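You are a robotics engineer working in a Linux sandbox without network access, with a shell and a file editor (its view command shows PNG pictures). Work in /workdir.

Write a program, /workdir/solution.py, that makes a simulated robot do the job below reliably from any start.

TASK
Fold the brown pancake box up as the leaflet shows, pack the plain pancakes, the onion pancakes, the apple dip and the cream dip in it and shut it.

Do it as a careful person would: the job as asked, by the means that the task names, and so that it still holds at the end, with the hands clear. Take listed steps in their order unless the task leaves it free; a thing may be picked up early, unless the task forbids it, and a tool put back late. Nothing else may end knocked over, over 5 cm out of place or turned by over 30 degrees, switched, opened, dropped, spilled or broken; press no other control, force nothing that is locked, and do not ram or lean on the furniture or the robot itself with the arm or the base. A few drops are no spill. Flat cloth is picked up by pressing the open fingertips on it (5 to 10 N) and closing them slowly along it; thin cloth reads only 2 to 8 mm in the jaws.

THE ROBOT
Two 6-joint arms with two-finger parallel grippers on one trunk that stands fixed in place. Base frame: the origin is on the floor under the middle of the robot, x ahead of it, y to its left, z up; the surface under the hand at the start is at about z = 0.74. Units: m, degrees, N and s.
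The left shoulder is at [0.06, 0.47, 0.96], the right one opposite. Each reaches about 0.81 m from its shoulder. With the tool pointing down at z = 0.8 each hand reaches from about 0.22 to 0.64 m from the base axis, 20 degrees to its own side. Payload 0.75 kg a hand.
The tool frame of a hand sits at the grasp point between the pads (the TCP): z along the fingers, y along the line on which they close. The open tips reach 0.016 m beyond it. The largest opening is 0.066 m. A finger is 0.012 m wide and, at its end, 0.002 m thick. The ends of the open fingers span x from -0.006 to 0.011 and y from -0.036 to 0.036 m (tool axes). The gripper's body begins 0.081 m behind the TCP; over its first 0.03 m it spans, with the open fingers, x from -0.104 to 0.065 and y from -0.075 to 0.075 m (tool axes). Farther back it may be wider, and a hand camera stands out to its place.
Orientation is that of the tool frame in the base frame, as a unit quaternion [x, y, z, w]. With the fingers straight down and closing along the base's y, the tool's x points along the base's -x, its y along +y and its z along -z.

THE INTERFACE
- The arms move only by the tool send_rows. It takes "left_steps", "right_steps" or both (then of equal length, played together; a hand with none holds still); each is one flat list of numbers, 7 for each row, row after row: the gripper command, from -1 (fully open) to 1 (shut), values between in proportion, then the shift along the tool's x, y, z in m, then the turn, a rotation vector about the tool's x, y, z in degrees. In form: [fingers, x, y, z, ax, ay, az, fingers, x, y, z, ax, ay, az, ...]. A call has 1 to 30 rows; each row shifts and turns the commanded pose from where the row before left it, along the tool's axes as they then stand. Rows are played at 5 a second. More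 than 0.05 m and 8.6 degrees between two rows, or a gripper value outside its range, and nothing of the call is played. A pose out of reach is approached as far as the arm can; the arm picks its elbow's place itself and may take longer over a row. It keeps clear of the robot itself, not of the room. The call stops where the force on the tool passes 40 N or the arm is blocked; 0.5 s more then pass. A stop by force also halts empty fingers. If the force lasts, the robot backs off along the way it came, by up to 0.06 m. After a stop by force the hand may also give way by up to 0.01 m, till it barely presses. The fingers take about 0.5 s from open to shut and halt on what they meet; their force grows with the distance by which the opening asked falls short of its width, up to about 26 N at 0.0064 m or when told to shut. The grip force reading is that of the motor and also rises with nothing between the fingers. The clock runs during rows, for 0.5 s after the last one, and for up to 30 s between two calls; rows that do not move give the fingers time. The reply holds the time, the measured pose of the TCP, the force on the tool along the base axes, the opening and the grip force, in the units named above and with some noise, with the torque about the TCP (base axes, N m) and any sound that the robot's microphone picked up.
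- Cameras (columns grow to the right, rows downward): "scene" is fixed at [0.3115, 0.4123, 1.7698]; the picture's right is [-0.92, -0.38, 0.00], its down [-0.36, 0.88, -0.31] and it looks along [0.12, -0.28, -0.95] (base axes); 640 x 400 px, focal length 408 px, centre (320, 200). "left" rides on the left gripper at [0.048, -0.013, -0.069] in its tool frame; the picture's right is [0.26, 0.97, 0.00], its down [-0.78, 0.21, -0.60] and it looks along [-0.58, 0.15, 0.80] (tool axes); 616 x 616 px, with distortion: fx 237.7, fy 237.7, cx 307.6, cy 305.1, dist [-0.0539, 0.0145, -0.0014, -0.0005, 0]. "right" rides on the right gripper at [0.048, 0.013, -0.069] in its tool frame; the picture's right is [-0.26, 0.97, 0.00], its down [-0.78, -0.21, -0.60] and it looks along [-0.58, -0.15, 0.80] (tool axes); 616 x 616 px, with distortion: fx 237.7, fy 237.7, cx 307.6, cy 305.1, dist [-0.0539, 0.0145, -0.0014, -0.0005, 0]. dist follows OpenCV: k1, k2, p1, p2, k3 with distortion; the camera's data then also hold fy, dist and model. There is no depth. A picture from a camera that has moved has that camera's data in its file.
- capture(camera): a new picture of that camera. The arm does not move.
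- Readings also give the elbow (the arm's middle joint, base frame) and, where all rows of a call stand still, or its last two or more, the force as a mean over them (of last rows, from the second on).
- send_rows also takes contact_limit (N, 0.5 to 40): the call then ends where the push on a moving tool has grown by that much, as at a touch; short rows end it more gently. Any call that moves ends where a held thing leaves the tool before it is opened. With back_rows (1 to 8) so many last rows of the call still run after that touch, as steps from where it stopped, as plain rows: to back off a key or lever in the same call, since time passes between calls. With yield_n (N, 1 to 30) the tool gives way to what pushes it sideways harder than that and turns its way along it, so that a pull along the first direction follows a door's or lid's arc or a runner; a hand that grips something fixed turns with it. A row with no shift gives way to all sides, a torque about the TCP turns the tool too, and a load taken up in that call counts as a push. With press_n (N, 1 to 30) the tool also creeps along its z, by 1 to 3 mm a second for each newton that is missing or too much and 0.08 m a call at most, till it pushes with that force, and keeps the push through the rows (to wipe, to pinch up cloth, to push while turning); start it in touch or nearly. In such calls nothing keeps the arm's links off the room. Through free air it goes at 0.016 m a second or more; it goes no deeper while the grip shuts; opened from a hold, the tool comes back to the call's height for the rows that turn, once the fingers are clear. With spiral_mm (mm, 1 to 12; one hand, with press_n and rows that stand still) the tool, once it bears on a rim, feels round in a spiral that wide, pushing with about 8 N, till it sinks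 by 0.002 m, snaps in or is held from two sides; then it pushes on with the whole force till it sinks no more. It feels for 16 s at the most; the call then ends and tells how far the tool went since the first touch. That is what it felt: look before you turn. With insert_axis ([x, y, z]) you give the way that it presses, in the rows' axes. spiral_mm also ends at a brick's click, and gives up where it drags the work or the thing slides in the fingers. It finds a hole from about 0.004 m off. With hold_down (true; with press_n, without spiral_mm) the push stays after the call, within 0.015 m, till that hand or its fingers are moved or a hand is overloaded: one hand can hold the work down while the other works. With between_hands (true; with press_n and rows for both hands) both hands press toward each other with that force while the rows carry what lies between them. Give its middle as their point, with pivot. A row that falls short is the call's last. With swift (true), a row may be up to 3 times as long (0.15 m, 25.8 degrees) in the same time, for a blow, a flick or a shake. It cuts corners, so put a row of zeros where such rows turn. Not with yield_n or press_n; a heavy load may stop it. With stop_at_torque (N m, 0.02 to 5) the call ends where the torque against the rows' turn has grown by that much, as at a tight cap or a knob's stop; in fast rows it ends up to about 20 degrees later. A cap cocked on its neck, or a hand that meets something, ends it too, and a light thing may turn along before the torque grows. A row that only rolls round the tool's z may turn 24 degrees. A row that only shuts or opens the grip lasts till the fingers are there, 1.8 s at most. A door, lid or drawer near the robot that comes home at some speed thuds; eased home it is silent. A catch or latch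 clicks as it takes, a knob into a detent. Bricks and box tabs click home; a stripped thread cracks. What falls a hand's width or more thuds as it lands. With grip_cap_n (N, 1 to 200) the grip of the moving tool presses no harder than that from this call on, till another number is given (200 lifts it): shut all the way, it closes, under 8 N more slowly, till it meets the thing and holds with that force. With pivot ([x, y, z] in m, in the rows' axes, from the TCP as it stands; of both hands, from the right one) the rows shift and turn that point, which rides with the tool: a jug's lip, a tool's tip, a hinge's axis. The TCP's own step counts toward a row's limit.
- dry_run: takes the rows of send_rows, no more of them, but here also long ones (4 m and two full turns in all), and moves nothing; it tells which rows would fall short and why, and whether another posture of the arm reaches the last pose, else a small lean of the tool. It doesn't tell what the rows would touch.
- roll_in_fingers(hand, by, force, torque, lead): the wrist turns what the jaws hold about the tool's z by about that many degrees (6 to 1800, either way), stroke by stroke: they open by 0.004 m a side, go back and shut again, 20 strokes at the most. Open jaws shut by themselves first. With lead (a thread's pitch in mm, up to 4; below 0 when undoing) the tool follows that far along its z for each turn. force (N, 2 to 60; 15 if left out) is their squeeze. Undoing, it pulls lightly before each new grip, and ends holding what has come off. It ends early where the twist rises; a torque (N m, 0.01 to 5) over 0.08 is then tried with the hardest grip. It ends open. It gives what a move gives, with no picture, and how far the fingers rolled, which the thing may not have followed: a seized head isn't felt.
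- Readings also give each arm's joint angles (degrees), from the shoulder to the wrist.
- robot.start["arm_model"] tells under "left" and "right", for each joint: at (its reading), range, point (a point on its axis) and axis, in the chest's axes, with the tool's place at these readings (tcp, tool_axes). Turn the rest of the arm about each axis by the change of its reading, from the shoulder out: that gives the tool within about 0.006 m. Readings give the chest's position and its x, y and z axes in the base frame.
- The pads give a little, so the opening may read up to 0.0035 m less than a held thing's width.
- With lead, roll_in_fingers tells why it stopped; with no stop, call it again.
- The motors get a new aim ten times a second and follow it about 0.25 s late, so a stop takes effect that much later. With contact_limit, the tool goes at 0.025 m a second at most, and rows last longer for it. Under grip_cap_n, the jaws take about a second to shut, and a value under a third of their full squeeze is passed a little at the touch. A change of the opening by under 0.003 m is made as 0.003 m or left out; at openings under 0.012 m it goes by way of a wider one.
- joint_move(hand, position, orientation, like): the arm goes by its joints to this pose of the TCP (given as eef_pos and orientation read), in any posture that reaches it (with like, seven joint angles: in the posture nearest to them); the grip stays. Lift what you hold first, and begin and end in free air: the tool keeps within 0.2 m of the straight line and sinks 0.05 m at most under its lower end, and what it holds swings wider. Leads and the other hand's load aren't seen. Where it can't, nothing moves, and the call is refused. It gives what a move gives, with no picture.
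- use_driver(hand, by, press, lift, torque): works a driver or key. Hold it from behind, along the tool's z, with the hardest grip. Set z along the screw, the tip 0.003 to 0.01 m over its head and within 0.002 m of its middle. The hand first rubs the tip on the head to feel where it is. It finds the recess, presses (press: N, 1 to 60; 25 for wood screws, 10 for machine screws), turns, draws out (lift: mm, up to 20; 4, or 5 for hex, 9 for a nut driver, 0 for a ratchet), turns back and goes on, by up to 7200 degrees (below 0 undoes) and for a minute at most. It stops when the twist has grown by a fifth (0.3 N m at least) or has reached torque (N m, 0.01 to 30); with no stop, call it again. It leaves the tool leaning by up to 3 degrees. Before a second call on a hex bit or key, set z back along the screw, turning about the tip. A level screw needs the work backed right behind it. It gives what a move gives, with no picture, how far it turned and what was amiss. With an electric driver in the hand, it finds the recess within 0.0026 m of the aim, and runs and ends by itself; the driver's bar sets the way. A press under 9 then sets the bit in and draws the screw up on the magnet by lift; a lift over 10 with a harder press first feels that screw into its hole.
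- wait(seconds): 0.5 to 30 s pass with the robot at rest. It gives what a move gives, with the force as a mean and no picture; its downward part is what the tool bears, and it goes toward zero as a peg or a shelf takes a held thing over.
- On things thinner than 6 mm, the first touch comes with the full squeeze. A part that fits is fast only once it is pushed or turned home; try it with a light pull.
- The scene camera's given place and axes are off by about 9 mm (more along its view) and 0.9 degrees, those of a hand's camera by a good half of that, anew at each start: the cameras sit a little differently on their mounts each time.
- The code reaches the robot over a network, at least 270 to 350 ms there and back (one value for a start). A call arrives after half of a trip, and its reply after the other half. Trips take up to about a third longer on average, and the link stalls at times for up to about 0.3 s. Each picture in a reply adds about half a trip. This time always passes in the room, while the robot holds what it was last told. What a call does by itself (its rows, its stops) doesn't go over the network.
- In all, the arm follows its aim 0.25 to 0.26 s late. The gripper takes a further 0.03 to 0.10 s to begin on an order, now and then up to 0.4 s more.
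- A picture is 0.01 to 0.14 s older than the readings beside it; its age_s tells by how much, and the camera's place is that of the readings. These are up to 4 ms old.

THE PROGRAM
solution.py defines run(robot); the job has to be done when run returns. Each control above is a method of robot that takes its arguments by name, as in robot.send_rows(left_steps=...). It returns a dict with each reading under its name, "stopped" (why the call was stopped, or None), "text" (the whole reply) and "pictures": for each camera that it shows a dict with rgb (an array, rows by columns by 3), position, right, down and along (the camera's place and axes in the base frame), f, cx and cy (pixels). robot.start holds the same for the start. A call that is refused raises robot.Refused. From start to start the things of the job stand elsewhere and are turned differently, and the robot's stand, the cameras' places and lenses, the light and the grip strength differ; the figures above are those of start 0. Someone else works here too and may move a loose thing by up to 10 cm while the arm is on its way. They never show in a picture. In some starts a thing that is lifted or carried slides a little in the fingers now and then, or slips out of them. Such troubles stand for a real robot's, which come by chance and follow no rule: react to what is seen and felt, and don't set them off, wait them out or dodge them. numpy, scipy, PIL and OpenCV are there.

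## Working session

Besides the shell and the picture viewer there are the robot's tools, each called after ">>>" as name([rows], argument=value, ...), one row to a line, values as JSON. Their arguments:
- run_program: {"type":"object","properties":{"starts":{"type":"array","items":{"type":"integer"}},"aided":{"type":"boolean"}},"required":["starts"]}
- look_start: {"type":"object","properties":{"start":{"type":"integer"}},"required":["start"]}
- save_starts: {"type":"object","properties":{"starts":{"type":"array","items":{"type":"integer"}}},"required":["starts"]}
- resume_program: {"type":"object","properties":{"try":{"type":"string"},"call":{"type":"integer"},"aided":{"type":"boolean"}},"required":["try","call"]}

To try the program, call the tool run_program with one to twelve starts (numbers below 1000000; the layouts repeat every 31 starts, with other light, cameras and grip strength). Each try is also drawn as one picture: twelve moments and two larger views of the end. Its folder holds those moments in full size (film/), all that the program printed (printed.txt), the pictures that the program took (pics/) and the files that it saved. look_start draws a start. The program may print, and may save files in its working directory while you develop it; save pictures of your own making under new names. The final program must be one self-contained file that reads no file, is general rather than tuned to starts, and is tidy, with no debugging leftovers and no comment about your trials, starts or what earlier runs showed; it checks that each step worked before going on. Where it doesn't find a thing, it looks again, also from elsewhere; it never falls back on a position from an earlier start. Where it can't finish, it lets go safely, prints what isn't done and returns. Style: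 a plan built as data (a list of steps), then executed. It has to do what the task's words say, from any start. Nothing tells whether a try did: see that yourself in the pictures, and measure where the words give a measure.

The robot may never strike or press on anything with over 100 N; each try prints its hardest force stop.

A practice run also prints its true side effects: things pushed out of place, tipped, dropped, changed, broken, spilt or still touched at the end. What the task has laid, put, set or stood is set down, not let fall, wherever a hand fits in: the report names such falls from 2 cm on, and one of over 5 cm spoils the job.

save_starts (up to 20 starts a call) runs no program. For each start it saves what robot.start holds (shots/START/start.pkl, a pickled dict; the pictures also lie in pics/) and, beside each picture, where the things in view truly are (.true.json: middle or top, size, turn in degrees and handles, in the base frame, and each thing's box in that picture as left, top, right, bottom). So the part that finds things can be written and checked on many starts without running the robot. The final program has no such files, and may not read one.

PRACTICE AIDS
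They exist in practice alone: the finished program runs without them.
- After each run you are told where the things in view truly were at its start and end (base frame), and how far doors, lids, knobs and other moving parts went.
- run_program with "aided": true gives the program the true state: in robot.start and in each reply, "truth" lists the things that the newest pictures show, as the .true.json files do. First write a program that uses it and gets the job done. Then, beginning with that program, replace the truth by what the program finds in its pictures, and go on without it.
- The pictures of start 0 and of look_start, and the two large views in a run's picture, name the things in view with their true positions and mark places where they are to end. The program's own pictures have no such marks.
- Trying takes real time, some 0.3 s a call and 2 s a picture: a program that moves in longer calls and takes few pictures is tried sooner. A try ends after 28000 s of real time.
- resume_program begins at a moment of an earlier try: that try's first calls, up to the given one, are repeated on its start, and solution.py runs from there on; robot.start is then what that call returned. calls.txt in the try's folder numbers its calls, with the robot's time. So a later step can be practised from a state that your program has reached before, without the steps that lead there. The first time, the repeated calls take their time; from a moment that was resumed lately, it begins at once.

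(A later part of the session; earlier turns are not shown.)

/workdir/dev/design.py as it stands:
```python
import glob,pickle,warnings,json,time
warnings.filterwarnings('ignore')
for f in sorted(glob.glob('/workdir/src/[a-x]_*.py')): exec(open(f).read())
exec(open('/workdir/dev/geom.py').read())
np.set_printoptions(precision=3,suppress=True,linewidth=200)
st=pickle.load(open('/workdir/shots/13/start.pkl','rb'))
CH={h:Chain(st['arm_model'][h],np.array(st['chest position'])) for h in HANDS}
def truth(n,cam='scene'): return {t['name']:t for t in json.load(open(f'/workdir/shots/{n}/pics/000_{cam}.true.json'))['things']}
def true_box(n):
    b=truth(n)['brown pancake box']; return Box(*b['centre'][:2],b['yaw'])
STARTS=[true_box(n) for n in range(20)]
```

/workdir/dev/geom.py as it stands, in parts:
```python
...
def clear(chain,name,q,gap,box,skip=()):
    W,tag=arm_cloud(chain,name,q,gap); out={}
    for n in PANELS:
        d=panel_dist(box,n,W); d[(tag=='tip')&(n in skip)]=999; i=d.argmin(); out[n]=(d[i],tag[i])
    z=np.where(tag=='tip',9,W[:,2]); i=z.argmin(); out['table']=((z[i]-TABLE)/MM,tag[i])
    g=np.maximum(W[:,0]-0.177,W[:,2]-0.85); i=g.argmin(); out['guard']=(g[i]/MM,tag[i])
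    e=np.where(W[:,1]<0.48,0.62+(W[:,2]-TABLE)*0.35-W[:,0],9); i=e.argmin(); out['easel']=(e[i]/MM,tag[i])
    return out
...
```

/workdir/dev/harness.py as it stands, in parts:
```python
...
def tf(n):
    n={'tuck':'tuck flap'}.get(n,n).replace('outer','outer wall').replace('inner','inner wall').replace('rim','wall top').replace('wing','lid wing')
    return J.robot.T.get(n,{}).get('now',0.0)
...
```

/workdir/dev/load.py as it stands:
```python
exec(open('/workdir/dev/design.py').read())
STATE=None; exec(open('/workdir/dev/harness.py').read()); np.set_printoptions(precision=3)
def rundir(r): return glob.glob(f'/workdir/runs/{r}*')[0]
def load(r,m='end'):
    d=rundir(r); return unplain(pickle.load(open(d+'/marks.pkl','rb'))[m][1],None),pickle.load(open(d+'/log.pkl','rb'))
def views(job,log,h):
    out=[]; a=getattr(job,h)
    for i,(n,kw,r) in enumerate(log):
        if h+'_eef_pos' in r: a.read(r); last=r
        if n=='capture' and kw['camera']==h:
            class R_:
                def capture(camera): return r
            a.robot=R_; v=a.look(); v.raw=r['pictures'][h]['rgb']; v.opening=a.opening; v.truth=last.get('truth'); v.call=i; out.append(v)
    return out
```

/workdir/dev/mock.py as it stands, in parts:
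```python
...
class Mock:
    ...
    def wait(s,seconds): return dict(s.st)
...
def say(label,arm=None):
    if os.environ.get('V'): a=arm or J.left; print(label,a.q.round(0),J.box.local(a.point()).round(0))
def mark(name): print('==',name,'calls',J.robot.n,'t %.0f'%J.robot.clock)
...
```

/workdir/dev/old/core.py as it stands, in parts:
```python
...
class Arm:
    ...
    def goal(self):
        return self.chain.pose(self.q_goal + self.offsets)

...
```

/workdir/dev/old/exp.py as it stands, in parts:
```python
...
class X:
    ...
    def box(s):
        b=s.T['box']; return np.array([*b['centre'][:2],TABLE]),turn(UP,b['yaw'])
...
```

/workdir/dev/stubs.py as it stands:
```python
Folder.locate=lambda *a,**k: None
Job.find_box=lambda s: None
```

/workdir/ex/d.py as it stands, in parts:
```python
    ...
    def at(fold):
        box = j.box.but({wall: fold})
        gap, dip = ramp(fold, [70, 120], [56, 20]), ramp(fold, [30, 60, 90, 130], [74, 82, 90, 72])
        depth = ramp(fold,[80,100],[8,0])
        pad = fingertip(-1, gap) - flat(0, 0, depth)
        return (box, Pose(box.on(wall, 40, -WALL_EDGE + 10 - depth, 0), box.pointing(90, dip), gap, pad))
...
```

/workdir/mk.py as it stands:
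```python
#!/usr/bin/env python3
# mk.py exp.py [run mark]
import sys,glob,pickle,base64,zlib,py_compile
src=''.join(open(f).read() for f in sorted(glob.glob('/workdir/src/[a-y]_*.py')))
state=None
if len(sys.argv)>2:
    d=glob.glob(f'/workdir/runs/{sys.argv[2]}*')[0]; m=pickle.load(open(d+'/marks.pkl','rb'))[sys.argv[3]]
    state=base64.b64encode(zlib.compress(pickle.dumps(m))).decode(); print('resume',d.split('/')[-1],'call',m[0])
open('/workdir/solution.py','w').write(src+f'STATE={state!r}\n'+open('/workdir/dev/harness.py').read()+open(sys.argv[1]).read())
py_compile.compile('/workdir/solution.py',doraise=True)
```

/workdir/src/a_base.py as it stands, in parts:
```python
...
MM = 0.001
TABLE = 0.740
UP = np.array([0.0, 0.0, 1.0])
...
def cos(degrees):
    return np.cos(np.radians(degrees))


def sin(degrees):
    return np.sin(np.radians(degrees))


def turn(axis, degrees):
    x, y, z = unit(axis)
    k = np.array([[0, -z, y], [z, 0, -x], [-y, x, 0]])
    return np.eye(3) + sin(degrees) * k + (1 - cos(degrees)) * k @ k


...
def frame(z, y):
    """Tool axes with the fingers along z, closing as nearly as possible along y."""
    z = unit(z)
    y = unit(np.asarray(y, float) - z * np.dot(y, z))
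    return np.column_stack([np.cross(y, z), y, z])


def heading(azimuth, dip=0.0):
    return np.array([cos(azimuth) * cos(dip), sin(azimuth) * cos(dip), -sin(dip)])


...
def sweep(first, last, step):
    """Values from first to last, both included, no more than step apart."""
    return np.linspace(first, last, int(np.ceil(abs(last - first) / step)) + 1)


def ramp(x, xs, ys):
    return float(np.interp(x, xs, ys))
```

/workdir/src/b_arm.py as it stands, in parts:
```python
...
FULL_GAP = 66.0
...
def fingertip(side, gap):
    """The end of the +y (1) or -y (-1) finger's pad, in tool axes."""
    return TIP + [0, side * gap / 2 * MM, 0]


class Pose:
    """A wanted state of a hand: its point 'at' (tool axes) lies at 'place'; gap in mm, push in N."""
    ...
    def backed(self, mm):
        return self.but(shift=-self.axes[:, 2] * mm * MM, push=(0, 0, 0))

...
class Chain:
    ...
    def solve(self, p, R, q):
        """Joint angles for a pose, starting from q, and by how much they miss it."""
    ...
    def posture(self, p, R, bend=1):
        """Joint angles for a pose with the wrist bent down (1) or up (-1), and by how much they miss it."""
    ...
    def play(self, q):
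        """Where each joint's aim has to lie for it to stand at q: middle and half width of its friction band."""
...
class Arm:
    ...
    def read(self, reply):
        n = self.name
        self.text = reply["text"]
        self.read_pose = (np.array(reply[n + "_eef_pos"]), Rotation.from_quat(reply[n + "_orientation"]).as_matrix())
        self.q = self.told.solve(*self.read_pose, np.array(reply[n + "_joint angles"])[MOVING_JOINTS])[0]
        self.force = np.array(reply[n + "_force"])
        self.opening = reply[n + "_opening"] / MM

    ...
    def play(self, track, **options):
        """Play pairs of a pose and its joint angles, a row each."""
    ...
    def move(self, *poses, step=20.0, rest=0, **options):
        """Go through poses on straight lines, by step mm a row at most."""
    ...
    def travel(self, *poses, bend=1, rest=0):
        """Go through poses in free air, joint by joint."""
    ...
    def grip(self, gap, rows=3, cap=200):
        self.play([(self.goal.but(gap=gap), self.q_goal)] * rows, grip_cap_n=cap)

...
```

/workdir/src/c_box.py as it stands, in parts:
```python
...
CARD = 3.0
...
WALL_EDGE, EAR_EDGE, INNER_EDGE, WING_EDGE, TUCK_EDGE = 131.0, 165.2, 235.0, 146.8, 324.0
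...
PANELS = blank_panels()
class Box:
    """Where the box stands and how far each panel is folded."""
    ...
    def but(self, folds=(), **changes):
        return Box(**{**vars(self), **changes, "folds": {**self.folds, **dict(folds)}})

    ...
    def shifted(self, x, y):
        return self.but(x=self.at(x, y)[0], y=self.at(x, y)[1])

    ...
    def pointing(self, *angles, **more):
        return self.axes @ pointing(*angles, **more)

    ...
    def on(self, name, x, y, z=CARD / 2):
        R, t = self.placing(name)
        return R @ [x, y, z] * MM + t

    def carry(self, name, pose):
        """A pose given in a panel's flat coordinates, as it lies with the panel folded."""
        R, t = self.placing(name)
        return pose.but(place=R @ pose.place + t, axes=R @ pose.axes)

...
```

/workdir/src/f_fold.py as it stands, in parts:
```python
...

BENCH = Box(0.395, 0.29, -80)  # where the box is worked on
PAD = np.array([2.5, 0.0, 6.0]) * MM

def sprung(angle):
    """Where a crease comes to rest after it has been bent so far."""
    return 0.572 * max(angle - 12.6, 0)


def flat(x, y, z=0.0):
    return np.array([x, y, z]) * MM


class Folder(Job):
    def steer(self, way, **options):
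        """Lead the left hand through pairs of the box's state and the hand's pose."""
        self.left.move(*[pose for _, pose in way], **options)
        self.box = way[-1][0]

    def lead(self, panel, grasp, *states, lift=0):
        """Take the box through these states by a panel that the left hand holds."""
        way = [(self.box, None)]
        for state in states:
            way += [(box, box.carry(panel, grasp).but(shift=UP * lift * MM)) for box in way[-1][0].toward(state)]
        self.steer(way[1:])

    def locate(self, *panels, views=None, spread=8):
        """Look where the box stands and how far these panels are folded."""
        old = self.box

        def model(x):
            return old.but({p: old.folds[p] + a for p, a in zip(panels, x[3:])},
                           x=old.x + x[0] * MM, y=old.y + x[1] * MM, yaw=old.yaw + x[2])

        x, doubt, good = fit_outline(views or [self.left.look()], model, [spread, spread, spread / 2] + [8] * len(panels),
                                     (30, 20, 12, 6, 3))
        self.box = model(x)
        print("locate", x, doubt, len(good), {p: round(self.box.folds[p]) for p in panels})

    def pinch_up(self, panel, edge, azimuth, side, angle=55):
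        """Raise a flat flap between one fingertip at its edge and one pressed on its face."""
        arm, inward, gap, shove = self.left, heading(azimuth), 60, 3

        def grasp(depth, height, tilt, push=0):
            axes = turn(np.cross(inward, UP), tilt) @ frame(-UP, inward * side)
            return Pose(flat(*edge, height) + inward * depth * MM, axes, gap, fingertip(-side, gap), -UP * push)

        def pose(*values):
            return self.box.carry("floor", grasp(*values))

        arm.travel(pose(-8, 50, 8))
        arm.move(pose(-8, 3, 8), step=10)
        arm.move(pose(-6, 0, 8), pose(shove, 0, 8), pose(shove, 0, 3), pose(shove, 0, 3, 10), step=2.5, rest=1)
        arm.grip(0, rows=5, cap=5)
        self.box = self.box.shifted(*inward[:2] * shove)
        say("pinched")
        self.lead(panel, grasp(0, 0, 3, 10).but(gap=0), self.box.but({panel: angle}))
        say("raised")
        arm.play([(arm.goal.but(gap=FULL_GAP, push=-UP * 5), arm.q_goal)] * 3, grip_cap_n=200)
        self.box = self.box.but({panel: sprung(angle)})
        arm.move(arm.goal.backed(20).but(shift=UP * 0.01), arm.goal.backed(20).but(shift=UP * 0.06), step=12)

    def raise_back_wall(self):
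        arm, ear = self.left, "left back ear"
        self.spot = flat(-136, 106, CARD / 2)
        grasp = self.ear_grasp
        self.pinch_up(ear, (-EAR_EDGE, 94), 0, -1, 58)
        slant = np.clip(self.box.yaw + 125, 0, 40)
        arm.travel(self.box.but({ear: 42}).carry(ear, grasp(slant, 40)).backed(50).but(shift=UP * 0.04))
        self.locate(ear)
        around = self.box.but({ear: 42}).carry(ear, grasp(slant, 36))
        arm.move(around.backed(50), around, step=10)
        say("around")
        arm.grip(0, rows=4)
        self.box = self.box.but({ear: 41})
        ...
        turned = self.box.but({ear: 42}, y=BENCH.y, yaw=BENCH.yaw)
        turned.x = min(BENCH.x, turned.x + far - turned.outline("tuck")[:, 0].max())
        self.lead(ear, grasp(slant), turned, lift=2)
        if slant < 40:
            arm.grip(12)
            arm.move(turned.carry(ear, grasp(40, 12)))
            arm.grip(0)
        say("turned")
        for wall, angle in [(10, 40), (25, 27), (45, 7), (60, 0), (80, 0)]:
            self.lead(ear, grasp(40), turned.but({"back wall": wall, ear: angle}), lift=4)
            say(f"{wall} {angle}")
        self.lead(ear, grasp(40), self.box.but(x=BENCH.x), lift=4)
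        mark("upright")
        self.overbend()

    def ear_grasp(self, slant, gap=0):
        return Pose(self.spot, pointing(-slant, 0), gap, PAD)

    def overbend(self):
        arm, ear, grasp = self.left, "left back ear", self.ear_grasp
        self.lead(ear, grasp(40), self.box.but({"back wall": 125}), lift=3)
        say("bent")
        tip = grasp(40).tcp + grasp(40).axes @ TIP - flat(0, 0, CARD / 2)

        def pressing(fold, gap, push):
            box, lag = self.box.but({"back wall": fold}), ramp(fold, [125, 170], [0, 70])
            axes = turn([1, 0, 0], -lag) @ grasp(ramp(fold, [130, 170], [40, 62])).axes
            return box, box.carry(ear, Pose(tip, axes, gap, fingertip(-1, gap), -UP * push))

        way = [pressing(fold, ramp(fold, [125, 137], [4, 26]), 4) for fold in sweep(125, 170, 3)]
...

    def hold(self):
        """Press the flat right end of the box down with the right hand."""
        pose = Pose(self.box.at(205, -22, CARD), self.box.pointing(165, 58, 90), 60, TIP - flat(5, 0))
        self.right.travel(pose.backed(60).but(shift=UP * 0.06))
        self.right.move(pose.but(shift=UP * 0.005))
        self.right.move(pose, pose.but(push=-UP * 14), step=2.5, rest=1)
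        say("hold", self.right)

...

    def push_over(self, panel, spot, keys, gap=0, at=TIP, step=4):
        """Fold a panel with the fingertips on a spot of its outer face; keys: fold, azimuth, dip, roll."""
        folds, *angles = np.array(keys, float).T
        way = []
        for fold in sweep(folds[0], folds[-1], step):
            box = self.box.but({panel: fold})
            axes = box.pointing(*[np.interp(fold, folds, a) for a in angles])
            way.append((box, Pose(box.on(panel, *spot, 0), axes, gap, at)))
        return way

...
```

```bash
cd /workdir && cat > /tmp/ears.py <<'EOF'
exec(open('/workdir/dev/design.py').read())
PAD=np.array([2.5,0,6])*MM
def grasp(s,end,slant,roll,u=42,h=42):
    # s: -1 left, +1 right ; end: -1 front, +1 back
    z=np.array([-s*cos(slant),-end*sin(slant),0])
    return Pose(np.array([s*(100+u),end*(69+h),1.5])*MM,frame(z,UP*roll),0,PAD)
for label,B,s in [('bench1 left',Box(0.41,0.29,-80),-1),('bench1 right',Box(0.41,0.29,-80),1),('bench2 right',Box(0.40,0.22,100),1)]:
  for end,wall in((-1,'front'),(1,'back')):
    ear=f"{'left' if s<0 else 'right'} {wall} ear"
    for slant in (30,40,55,70,90):
      for roll in (1,-1):
        b0=B.but({'front wall':82,'back wall':80}); q=None; ok=[]; why=''
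        for a in range(0,161,10):
            b=b0.but({ear:a}); p=b.carry(ear,grasp(s,end,slant,roll))
            q,m=CH['left'].posture(p.tcp,p.axes) if q is None else CH['left'].solve(p.tcp,p.axes,q)
            c=clear(CH['left'],'left',q,0,b,(ear,)); c.pop(ear)
            L=CH['left'].limits; lim=min((q-L[:,0]).min(),(L[:,1]-q).min())
            bad=[f'{k}({v[1]})' for k,v in c.items() if v[0]<3]+['miss']*int(m>.002)+['lim']*int(lim<3)+['q5']*int(abs(q[4])<18)
            if bad: why=f'{a}:'+','.join(bad); break
        if a>=110 or 1: print(label,wall,slant,roll,why)
EOF
python3 /tmp/ears.py | awk '{printf "%s | ", $0; if (NR%2==0) print ""}' | cut -c1-230
```

```text
bench1 left front 30 1 0:miss,lim | bench1 left front 30 -1 0:table(d405) | 
bench1 left front 40 1 0:miss,lim | bench1 left front 40 -1 70:left wing(body) | 
bench1 left front 55 1 110:lim | bench1 left front 55 -1 70:left wing(d405) | 
bench1 left front 70 1 120:lim | bench1 left front 70 -1 70:left wing(d405) | 
bench1 left front 90 1 130:miss,lim | bench1 left front 90 -1 150:front wall(tip) | 
bench1 left back 30 1 0:table(d405) | bench1 left back 30 -1 70:left front ear(cam),lim | 
bench1 left back 40 1 80:miss,lim | bench1 left back 40 -1 80:miss,lim | 
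bench1 left back 55 1 0:left wing(cam) | bench1 left back 55 -1 0:left wing(d405) | 
bench1 left back 70 1 0:left wing(cam) | bench1 left back 70 -1 0:lid(d405),tuck(d405),left wing(rail) | 
bench1 left back 90 1 0:lid(cam),left wing(rail) | bench1 left back 90 -1 0:lid(d405),tuck(d405),left wing(rail) | 
bench1 right front 30 1 0:miss,lim | bench1 right front 30 -1 0:miss,lim | 
bench1 right front 40 1 0:lim | bench1 right front 40 -1 10:miss,lim | 
bench1 right front 55 1 70:right wing(d405) | bench1 right front 55 -1 20:lim | 
bench1 right front 70 1 70:right wing(d405) | bench1 right front 70 -1 20:miss,lim | 
bench1 right front 90 1 150:front wall(tip) | bench1 right front 90 -1 20:miss,lim | 
bench1 right back 30 1 0:miss | bench1 right back 30 -1 0:miss | 
bench1 right back 40 1 0:miss | bench1 right back 40 -1 0:miss | 
bench1 right back 55 1 0:miss | bench1 right back 55 -1 0:miss | 
bench1 right back 70 1 0:tuck(d405),right wing(tip),miss | bench1 right back 70 -1 0:right wing(tip),miss,lim | 
bench1 right back 90 1 0:lid(d405),tuck(d405),right wing(rail) | bench1 right back 90 -1 0:lid(cam),right wing(rail) | 
bench2 right front 30 1 0:table(d405) | bench2 right front 30 -1 60:right wing(rail),lim | 
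bench2 right front 40 1 70:lid(rail),right wing(rail),miss,lim | bench2 right front 40 -1 70:lid(rail),right back ear(cam),right wing(rail),miss,lim | 
bench2 right front 55 1 50:q5 | bench2 right front 55 -1 50:q5 | 
bench2 right front 70 1 70:miss,lim | bench2 right front 70 -1 160:front wall(tip) | 
bench2 right front 90 1 60:lim | bench2 right front 90 -1 150:front wall(tip) | 
bench2 right back 30 1 10:miss,lim | bench2 right back 30 -1 0:table(d405) | 
bench2 right back 40 1 0:lim | bench2 right back 40 -1 120:front wall(d405) | 
bench2 right back 55 1 0:right wing(d405),lim | bench2 right back 55 -1 0:right wing(cam) | 
bench2 right back 70 1 0:lid(d405),tuck(d405),right wing(rail),q5 | bench2 right back 70 -1 0:right wing(cam),q5 | 
bench2 right back 90 1 0:lid(d405),tuck(d405),right wing(rail) | bench2 right back 90 -1 0:lid(cam),right wing(rail) | 
```

```bash
cd /workdir && python3 - <<'EOF'
s=open('src/f_fold.py').read()
s=s.replace("BENCH = Box(0.395, 0.29, -80)","BENCH = Box(0.405, 0.29, -82)")
a=s.index("    def pinch_up"); b=s.index("    def raise_back_wall")
s=s[:a]+'''    def pinch_up(self, panel, edge, azimuth, side, gap, force, angle=58):
        """Raise a flat flap between one fingertip at its edge and one pressed down at its crease."""
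        arm, inward, shove = self.left, heading(azimuth), 3
        level = np.degrees((CARD - 0.3) / gap)

        def grasp(depth, height, tilt, push=0):
            axes = turn(np.cross(inward, UP), tilt) @ frame(-UP, inward * side)
            return Pose(flat(*edge, height) + inward * depth * MM, axes, gap, fingertip(-side, gap), -UP * push)

        def pose(*values):
            return self.box.carry("floor", grasp(*values))

        arm.travel(pose(-8, 50, 8))
        arm.move(pose(-8, 3, 8), step=10)
        arm.move(pose(-6, 0, 8), pose(shove, 0, 8), pose(shove, 0, level), pose(shove, 0, level, 1.7 * force),
                 step=2.5, rest=1)
        arm.grip(0, rows=5, cap=force)
        self.box = self.box.shifted(*inward[:2] * shove)
        say("pinched")
        shut = grasp(0, 0, level, 1.7 * force).but(gap=0)
        self.lead(panel, shut, self.box.but({panel: angle}))
        say("raised")
        self.lead(panel, shut, self.box.but({panel: sprung(angle) + 8}))
        say("eased")
        arm.play([(arm.goal.but(gap=FULL_GAP, push=-UP * 5), arm.q_goal)] * 3, grip_cap_n=200)
        arm.move(arm.goal.backed(20).but(shift=UP * 0.005), arm.goal.backed(20).but(shift=UP * 0.06), step=12)
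        say("off")

'''+s[b:]
s=s.replace("self.pinch_up(ear, (-EAR_EDGE, 94), 0, -1, 58)","self.pinch_up(ear, (-EAR_EDGE, 94), 0, -1, 60, 6)")
a=s.index("    def push_over")
s=s[:a]+'''    def stroke(self, panel, pose_at, *folds, step=4):
        """Push a panel through these folds; pose_at gives the hand's pose for each state of the box."""
        boxes = [self.box.but({panel: fold}) for a, b in zip(folds, folds[1:]) for fold in sweep(a, b, step)]
        self.steer([(box, pose_at(box)) for box in boxes])

    def crease_front_wall(self):
        arm, wall, gap = self.left, "front wall", 44

        def pose_at(box):
            fold = box.folds[wall]
            inset = ramp(fold, [75, 100], [0, 10])
            pad = fingertip(-1, gap) - flat(0, 0, 10 - inset)
            axes = box.pointing(90, ramp(fold, [30, 60, 90, 130], [72, 80, 85, 72]))
            return Pose(box.on(wall, 55, inset - WALL_EDGE, 0), axes, gap, pad)

        start = self.box.folds[wall] - 10
        first = pose_at(self.box.but({wall: start}))
        arm.travel(first.backed(50))
        arm.move(first, step=12)
        say("behind")
        for a, b in [(start, 60), (60, 120), (120, 140), (140, 150), (150, 158), (158, 70)]:
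            self.stroke(wall, pose_at, a, b)
            say(f"pushed {b}")
        self.box = self.box.but({wall: 82})
        arm.move(arm.goal.backed(50))

    def swing_ear(self, end):
        arm, ear, s = self.left, f"left {end} ear", {"front": -1, "back": 1}[end]

        def pose_at(box):
            fold = box.folds[ear]
            azimuth = ramp(fold, [0, 150], {"front": [5, -10], "back": [-5, 45]}[end])
            away = ramp(fold, [0, 50], [12, 4])
            return Pose(box.on(ear, -150, s * 85, -away), box.pointing(azimuth, 48, {"front": 0, "back": 180}[end]), 0)

        first = pose_at(self.box.but({ear: -12}))
        arm.travel(first.backed(70))
        arm.move(first, step=12)
        say("behind")
        for a, b in [(-12, 60), (60, 120), (120, 145), (145, 160), (160, 75)]:
            self.stroke(ear, pose_at, a, b, step=5)
            say(f"swung {b}")
        self.box = self.box.but({ear: 86})
        arm.move(arm.goal.backed(70))
'''
open('src/f_fold.py','w').write(s)
EOF
cat > ex/e.py <<'EOF'
def main(j):
    j.box=j.box.but({'back wall':66,'left back ear':4})
    j.hold(); j.locate('back wall'); mark('held')
    j.pinch_up('front wall',(55,-WALL_EDGE),90,1,65,10); mark('pinched')
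    j.crease_front_wall(); mark('front')
    j.swing_ear('front'); mark('ear1')
    j.swing_ear('back'); mark('ear2')
EOF
python3 dev/mock.py ex/e.py 026_start13 seen | cut -c1-220
```

```text
== held calls 3 t 8
  ! l pinch_up:62 lid:2(body@14/15) right wing:6(body@14/15)
== pinched calls 11 t 26
  ! l crease_front_wall:159 guard:3(rail@2/5)
  ! l crease_front_wall:162/stroke:144 guard:5(rail@0/11)
== front calls 20 t 50
  ! l swing_ear:177 front wall:1(tip@16/40) left front ear:0(tip@19/40) guard:8(d405@34/40)
  ! l swing_ear:178 guard:-26(d405@5/6)
  ! l swing_ear:181/stroke:144 guard:-26(d405@0/16)
  ! l swing_ear:181/stroke:144 left front ear:6(finger@5/6)
  ! l swing_ear:181/stroke:144 left front ear:3(finger@3/4) front wall:6(finger@3/4)
  ! l swing_ear:181/stroke:144 front wall:6(finger@0/18) left front ear:3(finger@0/18)
== ear1 calls 29 t 78
  ! l swing_ear:178 left back ear:6(finger@5/6) left wing:6(rail@5/6)
  ! l swing_ear:181/stroke:144 left wing:6(rail@0/16)
  ! l swing_ear:181/stroke:144 left front ear:2(finger@12/13)
  ! l swing_ear:181/stroke:144 left front ear:2(finger@0/6)
  ! l swing_ear:181/stroke:144 left front ear:7(rail@3/4)
  ! l swing_ear:181/stroke:144 left front ear:2(finger@8/18)
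== ear2 calls 37 t 104
== end calls 37 t 104
```

```bash
cd /workdir && python3 - <<'EOF'
s=open('src/f_fold.py').read()
s=s.replace("force, angle=58)","force, angle=52)").replace('{"front": 0, "back": 180}[end]','{"front": 180, "back": 0}[end]')
s=s.replace("""        arm.travel(first.backed(70))
        arm.move(first, step=12)""","""        self.approach(first, 70)""").replace("""        arm.travel(first.backed(50))
        arm.move(first, step=12)""","""        self.approach(first, 30)""")
s=s.replace("        arm.move(arm.goal.backed(50))\n\n    def swing","        self.retreat(30)\n\n    def swing").replace("        self.box = self.box.but({ear: 86})\n        arm.move(arm.goal.backed(70))","        self.box = self.box.but({ear: 86})\n        self.retreat(70)")
s=s.replace("    def locate(",'''    def approach(self, pose, run_up):
        """Bring the left hand to a pose from above the walls, the last part along its fingers."""
        self.left.travel(aloft(pose.backed(run_up)))
        self.left.move(pose.backed(run_up), pose, step=14)

    def retreat(self, run_up):
        back = self.left.goal.backed(run_up)
        self.left.move(back, aloft(back), step=16)

    def locate(''')
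s=s.replace("class Folder(Job):",'''def aloft(pose, height=115):
    return pose.but(shift=UP * max(TABLE + height * MM - pose.place[2], 0))


class Folder(Job):''')
open('src/f_fold.py','w').write(s)
EOF
sed -i "s/j.swing_ear('front'); mark('ear1')/j.swing_ear('back'); mark('ear1')/; s/j.swing_ear('back'); mark('ear2')/j.swing_ear('front'); mark('ear2')/" ex/e.py
python3 dev/mock.py ex/e.py 026_start13 seen | cut -c1-220
```

```text
== held calls 3 t 8
== pinched calls 11 t 26
  ! l crease_front_wall:171/approach:36 guard:1(rail@6/8)
  ! l crease_front_wall:174/stroke:157 guard:4(rail@0/11)
== front calls 20 t 50
  ! l swing_ear:189/approach:35 left wing:0(rail@25/40) lid:8(rail@25/40)
  ! l swing_ear:189/approach:36 left back ear:6(finger@9/10) left wing:7(rail@9/10)
  ! l swing_ear:192/stroke:157 left wing:7(rail@0/16)
== ear1 calls 29 t 80
  ! l swing_ear:192/stroke:157 left front ear:8(finger@5/6)
  ! l swing_ear:192/stroke:157 left front ear:5(finger@3/4)
  ! l swing_ear:192/stroke:157 left front ear:5(finger@0/18)
== ear2 calls 37 t 106
== end calls 37 t 106
```

```bash
cd /workdir && python3 - <<'EOF'
s=open('src/f_fold.py').read()
s=s.replace("""    def approach(self, pose, run_up):""","""    def approach(self, pose, run_up, ahead=0):""")
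s=s.replace("""        self.left.travel(aloft(pose.backed(run_up)))
        self.left.move(pose.backed(run_up), pose, step=14)""","""        above = aloft(pose.backed(run_up))
        self.left.travel(above.but(shift=self.box.axes @ flat(0, -ahead)))
        self.left.move(above, pose.backed(run_up), pose, step=14)""")
s=s.replace("self.approach(first, 70)","self.approach(first, 70, 80 * (end == 'back'))")
open('src/f_fold.py','w').write(s)
EOF
python3 dev/mock.py ex/e.py 026_start13 seen | cut -c1-220; ./mk.py ex/e.py 026_start13 seen
```

```text
== held calls 3 t 8
== pinched calls 11 t 26
  ! l crease_front_wall:172/approach:37 guard:1(rail@7/9)
  ! l crease_front_wall:175/stroke:158 guard:4(rail@0/11)
== front calls 20 t 50
  ! l swing_ear:190/approach:37 left back ear:6(finger@15/16) left wing:7(rail@15/16)
  ! l swing_ear:193/stroke:158 left wing:7(rail@0/16)
== ear1 calls 29 t 81
  ! l swing_ear:193/stroke:158 left front ear:8(finger@5/6)
  ! l swing_ear:193/stroke:158 left front ear:5(finger@3/4)
  ! l swing_ear:193/stroke:158 left front ear:5(finger@0/18)
== ear2 calls 37 t 108
== end calls 37 t 108
resume 026_start13 call 64
```

>>> resume_program(try="026_start13", call=64, aided=true)

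```text
start 13: the program ran to its end; ended at 274 s after 38 calls; force stops 0; side effects: cake box right inner is still touched; picture: runs/030_start13/film.png
truly, at the start (base frame, m): brown pancake box middle [0.341, 0.166, 0.741], turned -86.0 degrees; plain pancakes middle [0.478, -0.209, 0.757], turned 86.0 degrees; brown pancake box inside top [0.345, 0.166, 0.743], turned -86.0 degrees; onion pancakes middle [0.578, -0.133, 0.757], turned 86.0 degrees; apple dip middle [0.483, -0.127, 0.757], turned 86.0 degrees; cream dip middle [0.573, -0.215, 0.757], turned 86.0 degrees; brown pancake box right front ear middle [0.251, 0.028, 0.741], turned to -0.0 degrees (shut 90.0, open 0.0); brown pancake box front wall middle [0.241, 0.159, 0.741], turned to 0.0 degrees (shut 90.0, open 0.0); brown pancake box right outer wall middle [0.35, 0.031, 0.741], turned to 0.0 degrees (shut 90.0, open 0.0); brown pancake box right wall top middle [0.352, -0.004, 0.741], turned to 0.0 degrees (shut 90.0, open 0.0); small red tray middle [0.528, -0.171, 0.746], turned 86.0 degrees; brown pancake box right inner wall middle [0.355, -0.038, 0.741], turned to 0.0 degrees (shut 90.0, open 0.0); brown pancake box right back ear middle [0.449, 0.042, 0.741], turned to 0.0 degrees (shut 90.0, open 0.0); brown pancake box back wall middle [0.441, 0.172, 0.741], turned to -0.0 degrees (shut 90.0, open 0.0); brown pancake box left front ear middle [0.233, 0.29, 0.741], turned to -0.0 degrees (shut 90.0, open 0.0); brown pancake box left outer wall middle [0.332, 0.3, 0.741], turned to 0.0 degrees (shut 90.0, open 0.0)
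truly, at the end (base frame, m): brown pancake box middle [0.396, 0.286, 0.742], turned -86.0 degrees; plain pancakes middle [0.478, -0.209, 0.757], turned 86.0 degrees; brown pancake box inside top [0.4, 0.286, 0.743], turned -86.0 degrees; onion pancakes middle [0.578, -0.133, 0.757], turned 86.0 degrees; apple dip middle [0.483, -0.127, 0.757], turned 86.0 degrees; cream dip middle [0.573, -0.215, 0.757], turned 86.0 degrees; brown pancake box right inner wall middle [0.411, 0.082, 0.741], turned to 0.1 degrees (shut 90.0, open 0.0); brown pancake box right wall top middle [0.408, 0.117, 0.741], turned to -0.1 degrees (shut 90.0, open 0.0); brown pancake box right outer wall middle [0.406, 0.151, 0.742], turned to -0.0 degrees (shut 90.0, open 0.0); brown pancake box right front ear middle [0.308, 0.148, 0.751], turned to 0.5 degrees (shut 90.0, open 0.0); brown pancake box left wall top middle [0.384, 0.455, 0.742], turned to 1.1 degrees (shut 90.0, open 0.0); brown pancake box left inner wall middle [0.382, 0.49, 0.743], turned to 0.9 degrees (shut 90.0, open 0.0); brown pancake box right back ear middle [0.49, 0.161, 0.767], turned to -1.1 degrees (shut 90.0, open 0.0); brown pancake box left outer wall middle [0.387, 0.421, 0.742], turned to 0.2 degrees (shut 90.0, open 0.0); brown pancake box left back ear middle [0.447, 0.396, 0.783], turned to 79.0 degrees (shut 90.0, open 0.0); brown pancake box left front ear middle [0.289, 0.41, 0.75], turned to -1.0 degrees (shut 90.0, open 0.0)
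truly, parts that move: brown pancake box right front ear turns from 90 (shut) to 0 (open) degrees: -0 at the start, -0 to 0.5 on the way, 0.5 at the end; brown pancake box front wall turns from 90 (shut) to 0 (open) degrees: 0 at the start, 0 to 52.5 on the way, 17.1 at the end; brown pancake box right outer wall turns from 90 (shut) to 0 (open) degrees: 0 at the start, 0 to 0.6 on the way, -0 at the end; brown pancake box right wall top turns from 90 (shut) to 0 (open) degrees: 0 at the start, -0.1 to 0 on the way, -0.1 at the end; brown pancake box right inner wall turns from 90 (shut) to 0 (open) degrees: 0 at the start, 0 to 0.1 on the way, 0.1 at the end; brown pancake box right back ear turns from 90 (shut) to 0 (open) degrees: 0 at the start, -1.2 to 0 on the way, -1.1 at the end; brown pancake box back wall turns from 90 (shut) to 0 (open) degrees: -0 at the start, -0 to 67.6 on the way, 59.8 at the end; brown pancake box left front ear turns from 90 (shut) to 0 (open) degrees: -0 at the start, -1 to 1.2 on the way, -1 at the end
#67 hold r(206,-21,2) e(0.6,0.5,-0.9) F(3,-1,16) op60.1 | d(6,6,-0) bw=68
locate [ 0.13 -0.07 -0.01 -5.96] [0.19 0.44 0.11 4.  ] 104 {'back wall': 60}
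== held #68 t=167 d(6,6,-0) bw=68
#72 pinched l(55,-135,-1) e(-0.0,-3.6,-0.7) F(-3,-3,22) op65.7 | d(6,3,-0) bw=68
#73 raised l(54,-112,51) e(-0.7,-4.1,1.5) F(-6,-10,25) op59.6 | d(6,3,-0) fw=52 bw=67
#74 eased l(55,-128,33) e(-0.4,-5.1,1.4) F(3,1,11) op59.6 | d(6,3,-0) fw=31 bw=67
#76 off l(55,-113,109) e(0.3,1.0,-0.4) F(0,1,-7) op65.9 | d(6,4,-0) fw=23 bw=67
== pinched #76 t=191 d(6,4,-0) fw=23 bw=67
#78 behind l(56,-134,22) e(0.7,-6.4,0.2) F(-7,-8,7) op45.1 | d(6,6,-1) fw=11 bw=67
#79 pushed 60 l(56,-102,55) e(0.7,-0.8,0.7) F(-4,-3,-2) op44.0 | d(6,11,-2) fw=23 bw=67
#80 pushed 120 l(56,-44,47) e(1.1,0.7,-0.6) F(1,1,5) op44.0 | d(6,11,-2) fw=23 bw=67
#81 pushed 140 l(55,-30,36) e(0.3,-0.1,-0.3) F(-5,-5,3) op44.0 | d(6,11,-2) fw=23 bw=67
#82 pushed 150 l(56,-25,27) e(0.7,-0.7,-1.6) F(-5,-4,3) op44.0 | d(6,11,-2) fw=23 bw=67
#83 pushed 158 l(55,-23,22) e(0.3,-1.6,-0.8) F(-5,-4,4) op44.0 | d(6,11,-2) bw=67 fw=23
#84 pushed 70 l(55,-91,60) e(0.1,0.2,0.5) F(7,7,-6) op44.0 | d(6,11,-2) fw=23 bw=67
== front #85 t=215 d(6,11,-2) fw=23 bw=67
#88 behind l(-154,101,6) e(-7.6,3.4,2.5) F(-5,1,5) op0.0 | d(6,11,-2) lbe=4
#89 swung 60 l(-130,42,34) e(-0.5,0.0,-1.1) F(-4,7,-8) op0.0 | d(6,11,-2) tilt1 lbe=61
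#90 swung 120 l(-80,36,37) e(-0.7,-0.9,-1.3) F(-2,6,-5) op0.0 | d(6,11,-2) lbe=113 bw=65
#91 swung 145 l(-61,47,30) e(1.4,-1.5,-1.7) F(-3,-5,5) op0.0 | d(6,11,-2) lbe=136 bw=64
#92 swung 160 l(-54,57,26) e(0.5,-1.1,-0.4) F(-3,-6,4) op0.0 | d(6,11,-2) lbe=150 bw=60
#93 swung 75 l(-117,35,39) e(1.0,-1.3,0.3) F(3,-6,5) op0.0 | d(6,11,-2) lbe=79
== ear1 #94 t=247 d(6,11,-2) lbe=79
#96 behind l(-146,-96,14) e(-0.1,-1.4,-0.3) F(-3,1,5) op0.0 | d(6,11,-2) fw=16
#97 swung 60 l(-128,-32,23) e(1.9,-1.3,-0.2) F(2,-5,4) op0.0 | d(6,11,-2) lbe=79
#98 swung 120 l(-79,-27,23) e(1.2,-1.4,-1.2) F(0,-4,4) op0.0 | d(6,11,-2) lbe=79 fw=17
#99 swung 145 l(-63,-40,20) e(-0.5,-1.8,-2.3) F(-1,6,-7) op0.0 | d(6,11,-2) fw=17 lbe=79
#100 swung 160 l(-55,-50,20) e(-0.1,-0.3,-0.3) F(-0,7,-7) op0.0 | d(6,11,-2) fw=17 lbe=79
#101 swung 75 l(-119,-25,24) e(-0.4,-0.2,0.4) F(-0,6,-10) op0.0 | d(6,11,-2) lbe=79
== ear2 #102 t=274 d(6,11,-2) lbe=79
== end #102 t=274 d(6,11,-2) lbe=79
```

```bash
cd /workdir && python3 - <<'EOF'
s=open('src/f_fold.py').read()
s=s.replace("sprung(angle) + 8","sprung(angle) + 4")
s=s.replace("""        start = self.box.folds[wall] - 10
        first = pose_at(self.box.but({wall: start}))
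        self.approach(first, 30)
""","""        start = self.box.folds[wall] - 6
        first = pose_at(self.box.but({wall: start}))
        self.approach(first.but(shift=self.box.axes @ flat(0, -8)), 0)
        arm.move(first, step=3)
""")
s=s.replace("[72, 80, 85, 72]","[76, 80, 85, 72]")
s=s.replace("""        self.box = self.box.but({wall: 82})
""","""        self.pose_at = None
        def band():
            rest=tf(wall)
            inner=lambda fold: Pose(self.box.but({wall: fold}).on(wall, 55, -WALL_EDGE + 8, 3), self.box.pointing(90, 80), gap, fingertip(1,gap))
            arm.move(inner(rest+12),inner(rest-25),step=4); say('back')
            arm.move(inner(rest+12),step=4); say('free')
            arm.move(pose_at(self.box.but({wall:55})),step=4)
            self.stroke(wall,pose_at,55,rest+12); say('forth')
            self.stroke(wall,pose_at,rest+12,55,step=2); say('free')
        band()
        self.stroke(wall, pose_at, 55, 150); self.robot.wait(seconds=30); say('held'); self.stroke(wall, pose_at, 150, 60); say('free')
        band()
        self.box = self.box.but({wall: 82})
""").replace("(158, 70)]","(158, 60)]")
open('src/f_fold.py','w').write(s)
EOF
cat > ex/e.py <<'EOF'
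def main(j):
    j.box=j.box.but({'back wall':66,'front wall':23})
    j.locate('front wall')
    j.crease_front_wall(); mark('front')
EOF
python3 dev/mock.py ex/e.py 030_start13 pinched | cut -c1-220 | head -4; ./mk.py ex/e.py 030_start13 pinched
```

```text
  ! l crease_front_wall:172/approach:37 guard:0(rail@7/9)
  ! l crease_front_wall:173 guard:3(rail@0/3)
  ! l crease_front_wall:176/stroke:158 guard:6(rail@0/12)
  ! l crease_front_wall:187/band:182 guard:-23(rail@27/28) front wall:3(finger@26/28) Q5 18
resume 030_start13 call 76
```

>>> resume_program(try="030_start13", call=76, aided=true)

```text
start 13: the program ran to its end; ended at 291 s after 24 calls; force stops 0; side effects: cake box right inner is still touched; picture: runs/031_start13/film.png
truly, at the start (base frame, m): brown pancake box middle [0.341, 0.166, 0.741], turned -86.0 degrees; plain pancakes middle [0.478, -0.209, 0.757], turned 86.0 degrees; brown pancake box inside top [0.345, 0.166, 0.743], turned -86.0 degrees; onion pancakes middle [0.578, -0.133, 0.757], turned 86.0 degrees; apple dip middle [0.483, -0.127, 0.757], turned 86.0 degrees; cream dip middle [0.573, -0.215, 0.757], turned 86.0 degrees; brown pancake box right front ear middle [0.251, 0.028, 0.741], turned to -0.0 degrees (shut 90.0, open 0.0); brown pancake box front wall middle [0.241, 0.159, 0.741], turned to 0.0 degrees (shut 90.0, open 0.0); brown pancake box right outer wall middle [0.35, 0.031, 0.741], turned to 0.0 degrees (shut 90.0, open 0.0); brown pancake box right wall top middle [0.352, -0.004, 0.741], turned to 0.0 degrees (shut 90.0, open 0.0); small red tray middle [0.528, -0.171, 0.746], turned 86.0 degrees; brown pancake box right inner wall middle [0.355, -0.038, 0.741], turned to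 0.0 degrees (shut 90.0, open 0.0); brown pancake box right back ear middle [0.449, 0.042, 0.741], turned to 0.0 degrees (shut 90.0, open 0.0); brown pancake box back wall middle [0.441, 0.172, 0.741], turned to -0.0 degrees (shut 90.0, open 0.0); brown pancake box left front ear middle [0.233, 0.29, 0.741], turned to -0.0 degrees (shut 90.0, open 0.0); brown pancake box left outer wall middle [0.332, 0.3, 0.741], turned to 0.0 degrees (shut 90.0, open 0.0)
truly, at the end (base frame, m): brown pancake box middle [0.396, 0.286, 0.742], turned -86.0 degrees; plain pancakes middle [0.478, -0.209, 0.757], turned 86.0 degrees; brown pancake box inside top [0.4, 0.287, 0.743], turned -86.0 degrees; onion pancakes middle [0.578, -0.133, 0.757], turned 86.0 degrees; apple dip middle [0.483, -0.127, 0.757], turned 86.0 degrees; cream dip middle [0.573, -0.215, 0.757], turned 86.0 degrees; brown pancake box right inner wall middle [0.41, 0.083, 0.741], turned to 0.1 degrees (shut 90.0, open 0.0); brown pancake box right wall top middle [0.408, 0.117, 0.741], turned to -0.1 degrees (shut 90.0, open 0.0); brown pancake box right outer wall middle [0.405, 0.152, 0.742], turned to -0.0 degrees (shut 90.0, open 0.0); brown pancake box right front ear middle [0.33, 0.151, 0.771], turned to -7.4 degrees (shut 90.0, open 0.0); brown pancake box front wall middle [0.325, 0.281, 0.773], turned to 86.2 degrees (shut 90.0, open 0.0); brown pancake box right back ear middle [0.486, 0.162, 0.769], turned to -1.1 degrees (shut 90.0, open 0.0); brown pancake box right lid wing middle [0.525, 0.18, 0.863], turned to 0.3 degrees (shut 90.0, open 0.0); brown pancake box back wall middle [0.477, 0.292, 0.771], turned to 66.9 degrees (shut 90.0, open 0.0); brown pancake box left front ear middle [0.311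, 0.411, 0.771], turned to -7.6 degrees (shut 90.0, open 0.0); brown pancake box lid middle [0.516, 0.295, 0.861], turned to -0.2 degrees (shut 90.0, open 0.0)
truly, parts that move: brown pancake box right front ear turns from 90 (shut) to 0 (open) degrees: -0 at the start, -20.5 to 0.5 on the way, -7.4 at the end; brown pancake box front wall turns from 90 (shut) to 0 (open) degrees: 0 at the start, 0 to 145.2 on the way, 86.2 at the end; brown pancake box right outer wall turns from 90 (shut) to 0 (open) degrees: 0 at the start, -2.3 to 0.1 on the way, -0 at the end; brown pancake box right wall top turns from 90 (shut) to 0 (open) degrees: 0 at the start, -0.1 to 1.3 on the way, -0.1 at the end; brown pancake box right inner wall turns from 90 (shut) to 0 (open) degrees: 0 at the start, 0 to 1.9 on the way, 0.1 at the end; brown pancake box right back ear turns from 90 (shut) to 0 (open) degrees: 0 at the start, -1.2 to 0 on the way, -1.1 at the end; brown pancake box back wall turns from 90 (shut) to 0 (open) degrees: -0 at the start, -0 to 67.6 on the way, 66.9 at the end; brown pancake box left front ear turns from 90 (shut) to 0 (open) degrees: -0 at the start, -20.5 to 1.2 on the way, -7.6 at the end
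locate [-1.88  0.52 -0.03  1.02] [0.23 0.41 0.11 1.31] 75 {'front wall': 24}
#80 behind l(56,-129,19) e(0.8,-0.1,-0.6) F(-7,-4,4) op44.0 | d(6,5,-0) fw=23 bw=67
#81 pushed 60 l(56,-107,53) e(1.2,-6.1,-1.8) F(-2,-5,-8) op44.9 | d(7,8,-1) tilt1 riw=2 fw=51 row=-2 bw=67
#82 pushed 120 l(58,-49,47) e(2.9,-4.4,-0.1) F(1,-1,6) op44.7 | d(6,12,-2) fw=110 bw=67
#83 pushed 140 l(58,-33,36) e(3.2,-2.7,-0.1) F(-5,-7,7) op44.2 | d(6,12,-2) fw=133 bw=67
#84 pushed 150 l(58,-29,32) e(3.2,-4.2,3.3) F(-9,-10,15) op44.7 | d(6,12,-2) fw=140 rfe=-4 bw=67 lfe=-4
#85 pushed 158 l(58,-26,29) e(3.3,-4.4,6.8) F(-11,-14,24) op44.9 | d(7,12,-2) fw=144 rfe=-13 bw=67 lfe=-13
#86 pushed 60 l(57,-102,54) e(2.0,-0.3,-0.5) F(8,6,-5) op44.0 | d(7,12,-2) fw=80 rfe=-6 bw=67 lfe=-6
#87 back l(56,-97,48) e(0.7,2.0,0.9) F(7,6,-7) op44.2 | d(7,12,-2) fw=54 rfe=-6 lfe=-6 bw=67
#88 free l(55,-65,56) e(-0.4,0.6,0.5) F(-7,-5,1) op44.0 | d(7,12,-2) fw=63 rfe=-6 bw=67 lfe=-6
#90 forth l(56,-69,57) e(0.8,-1.0,0.6) F(-5,-7,3) op44.2 | d(7,12,-2) fw=87 rfe=-6 bw=67 lfe=-6
#91 free l(55,-106,51) e(-0.4,-0.7,-0.5) F(7,5,-6) op44.0 | d(7,12,-2) fw=80 rfe=-6 bw=67 lfe=-6
#93 held l(57,-27,31) e(2.2,-2.2,2.3) F(-9,-10,15) op44.4 | d(7,12,-2) fw=145 rfe=-20 bw=67 lfe=-20
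#94 free l(56,-101,54) e(1.0,0.6,-0.2) F(8,5,-6) op44.0 | d(7,12,-2) fw=86 rfe=-9 bw=67 lfe=-9
#95 back l(55,-91,49) e(0.3,2.6,-0.4) F(7,5,-5) op44.2 | d(7,12,-2) fw=60 rfe=-8 lfe=-8 bw=67
#96 free l(55,-60,54) e(0.0,-0.3,-0.7) F(-7,-5,2) op44.0 | d(7,12,-2) fw=69 rfe=-7 bw=67 lfe=-8
#98 forth l(56,-65,55) e(0.6,-1.8,0.8) F(2,2,-1) op44.2 | d(7,12,-2) fw=91 rfe=-7 bw=67 lfe=-8
#99 free l(56,-106,52) e(0.7,-0.1,0.5) F(7,5,-4) op44.0 | d(7,12,-2) fw=86 rfe=-7 bw=67 lfe=-8
== front #100 t=291 d(7,12,-2) rfe=-7 fw=86 bw=67 lfe=-8
== end #100 t=291 d(7,12,-2) rfe=-7 fw=86 bw=67 lfe=-8
```

```bash
cd /workdir
python3 - <<'EOF'
s=open('src/f_fold.py').read()
a=s.index("        self.lead(ear, grasp(40), self.box.but(x=BENCH.x)"); b=s.index("    def hold(self)")
s=s[:a]+'''        self.lead(ear, grasp(40), self.box.but(x=BENCH.x), lift=4)
        self.hold()
        mark("upright")
        self.lead(ear, grasp(40), self.box.but({"back wall": 110}), lift=3)
        self.lead(ear, grasp(40), *[self.box.but({"back wall": w, ear: e}) for w, e in [(130, -8), (148, -19)]], lift=1)
        say("bent")
        self.robot.wait(seconds=DWELL)
        self.lead(ear, grasp(40), *[self.box.but({"back wall": w, ear: e}) for w, e in [(110, 0), (78, 4)]], lift=1)
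        say("eased")
        arm.grip(30)
        back = arm.goal.backed(60)
        arm.move(back, aloft(back.but(shift=self.box.axes @ flat(0, -100))))
        say("released")

    def ear_grasp(self, slant, gap=0):
        return Pose(self.spot, pointing(-slant, 0), gap, PAD)

'''+s[b:]
s=s.replace("[(10, 40), (25, 27), (45, 7), (60, 0), (80, 0)]","[(10, 40), (25, 27), (45, 7), (62, 0)]")
s=s.replace("PAD = np","DWELL = 12  # s for which a crease is kept bent, so that it sets\nPAD = np")
a=s.index("    def crease_front_wall")
s=s[:a]+'''    def crease_front_wall(self):
        wall = "front wall"

        def pose_at(box):
            fold = box.folds[wall]
            return prying(box, wall, (55, -WALL_EDGE), fold, 90, ramp(fold, [30, 60, 90, 130], [76, 80, 85, 72]), 44)

        start = self.box.folds[wall] - 4
        self.approach(pose_at(self.box.but({wall: start})).but(shift=self.box.axes @ flat(0, -8)), 0)
        self.stroke(wall, pose_at, start, 149)
        say("bent")
        self.robot.wait(seconds=DWELL)
        self.stroke(wall, pose_at, 149, 70)
        self.box = self.box.but({wall: 85})
        self.retreat(30)

    def swing_ear(self, end):
        ear, s = f"left {end} ear", {"front": -1, "back": 1}[end]

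        def pose_at(box):
            fold = box.folds[ear]
            azimuth = ramp(fold, [0, 150], {"front": [5, -10], "back": [-5, 45]}[end])
            away = ramp(fold, [0, 50], [12, 4])
            return Pose(box.on(ear, -150, s * 85, -away), box.pointing(azimuth, 50, {"front": 180, "back": 0}[end]), 0)

        self.approach(pose_at(self.box.but({ear: -22})), 70, 80 * (end == 'back'))
        say("behind")
        self.stroke(ear, pose_at, -22, 163, step=5)
        say("swung")
        self.robot.wait(seconds=DWELL)
        self.stroke(ear, pose_at, 163, 75, step=5)
        say("eased")
        self.box = self.box.but({ear: 86})
        self.retreat(70)

    def bend_hook(self):
        inner = "left inner"

        def pose_at(box):
            fold = box.folds[inner]
            dip = ramp(fold, [40, 120], [50, 62])
            return prying(box, inner, (-INNER_EDGE, 0), fold, 0, dip, ramp(fold, [70, 110], [40, 0]))

        start = self.box.folds[inner] - 8
        self.approach(pose_at(self.box.but({inner: start})).but(shift=self.box.axes @ flat(-8, 0)), 0)
        for a, b in [(start, 60), (60, 120), (120, 150), (150, 165), (165, 175), (175, 60)]:
            self.stroke(inner, pose_at, a, b)
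            say(f"hook {b}")
        self.box = self.box.but({inner: 88})
        self.retreat(40)
'''
s=s.replace("class Folder(Job):",'''def prying(box, panel, edge, slope, azimuth, dip, gap, depth=13):
    """The lower finger under a panel: its pad at the panel's edge, or its tip on the face once that is steeper."""
    inset = depth * (slope > dip)
    spot = np.array(edge) - np.multiply(PANELS[panel][1], inset)
    return Pose(box.on(panel, *spot, 0), box.pointing(azimuth, dip), gap, fingertip(-1, gap) - flat(0, 0, depth - inset))


class Folder(Job):''')
open('src/f_fold.py','w').write(s)
EOF
cat > ex/e.py <<'EOF'
def look(j,*p):
    j.left.travel(Pose(j.box.at(-110,-90,160),j.box.pointing(60,80,0),66),rest=1); j.locate(*p)
def main(j):
    j.raise_back_wall(); look(j,'back wall','left back ear'); mark('back')
    j.pinch_up('front wall',(55,-WALL_EDGE),90,1,65,10); j.locate('front wall')
    j.crease_front_wall(); look(j,'front wall','back wall'); mark('front')
    j.pinch_up('left inner',(-INNER_EDGE,0),0,-1,65,9); look(j,'front wall','back wall','left inner'); mark('inner')
    j.swing_ear('back'); j.swing_ear('front'); look(j,'front wall','back wall','left inner','left front ear','left back ear'); mark('ears')
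    j.bend_hook(); look(j,'left inner'); mark('hook')
EOF
python3 dev/mock.py ex/e.py 020_start13 found | cut -c1-220
```

```text
  ! l raise_back_wall:101 table:5(rail@8/9)
  ! l raise_back_wall:103 table:5(rail@0/4)
  ! l raise_back_wall:112 left back ear:7(finger@0/16) table:5(rail@0/16)
  ! l raise_back_wall:114 table:7(rail@0/3)
  ! l raise_back_wall:115 table:5(rail@0/1)
  ! l raise_back_wall:116 left back ear:7(finger@0/3) table:5(rail@0/3)
  ! l raise_back_wall:119 left wing:6(cam@4/5)
  ! l raise_back_wall:119 left wing:6(cam@1/5)
  ! l raise_back_wall:121 left wing:6(cam@0/9)
== upright calls 23 t 54
  ! l raise_back_wall:124 left wing:6(cam@9/12)
  ! l raise_back_wall:125 left back ear:7(finger@9/10) left wing:6(cam@1/10)
  ! l raise_back_wall:128 left back ear:7(finger@0/18) left wing:6(cam@9/18)
  ! l raise_back_wall:130 left wing:7(cam@0/3)
== back calls 31 t 77
  ! l pinch_up:84 lid:0(body@12/13) right wing:5(body@12/13)
  ! l pinch_up:86 lid:3(body@0/7) right wing:6(body@0/7)
== front calls 47 t 117
  ! l pinch_up:84 left wing:0(d405@4/13) lid:0(d405@8/13)
  ! l pinch_up:86 lid:0(d405@0/7) left wing:0(d405@0/7)
  ! l pinch_up:88 left wing:0(d405@0/3)
  ! l pinch_up:89 left wing:0(d405@0/8)
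== inner calls 56 t 142
  ! l swing_ear:181/approach:45 left back ear:7(finger@14/15) left wing:2(rail@14/15)
  ! l swing_ear:183/stroke:154 left wing:2(rail@1/38) left front ear:4(rail@33/38)
  ! l swing_ear:186/stroke:154 left front ear:4(rail@4/19)
  ! l swing_ear:183/stroke:154 left wing:1(d405@29/38) left front ear:2(finger@37/38) front wall:5(finger@37/38)
  ! l swing_ear:186/stroke:154 front wall:5(finger@0/19) left front ear:2(finger@0/19) left wing:1(d405@9/19)
== ears calls 72 t 202
== hook calls 84 t 248
== end calls 84 t 248
```

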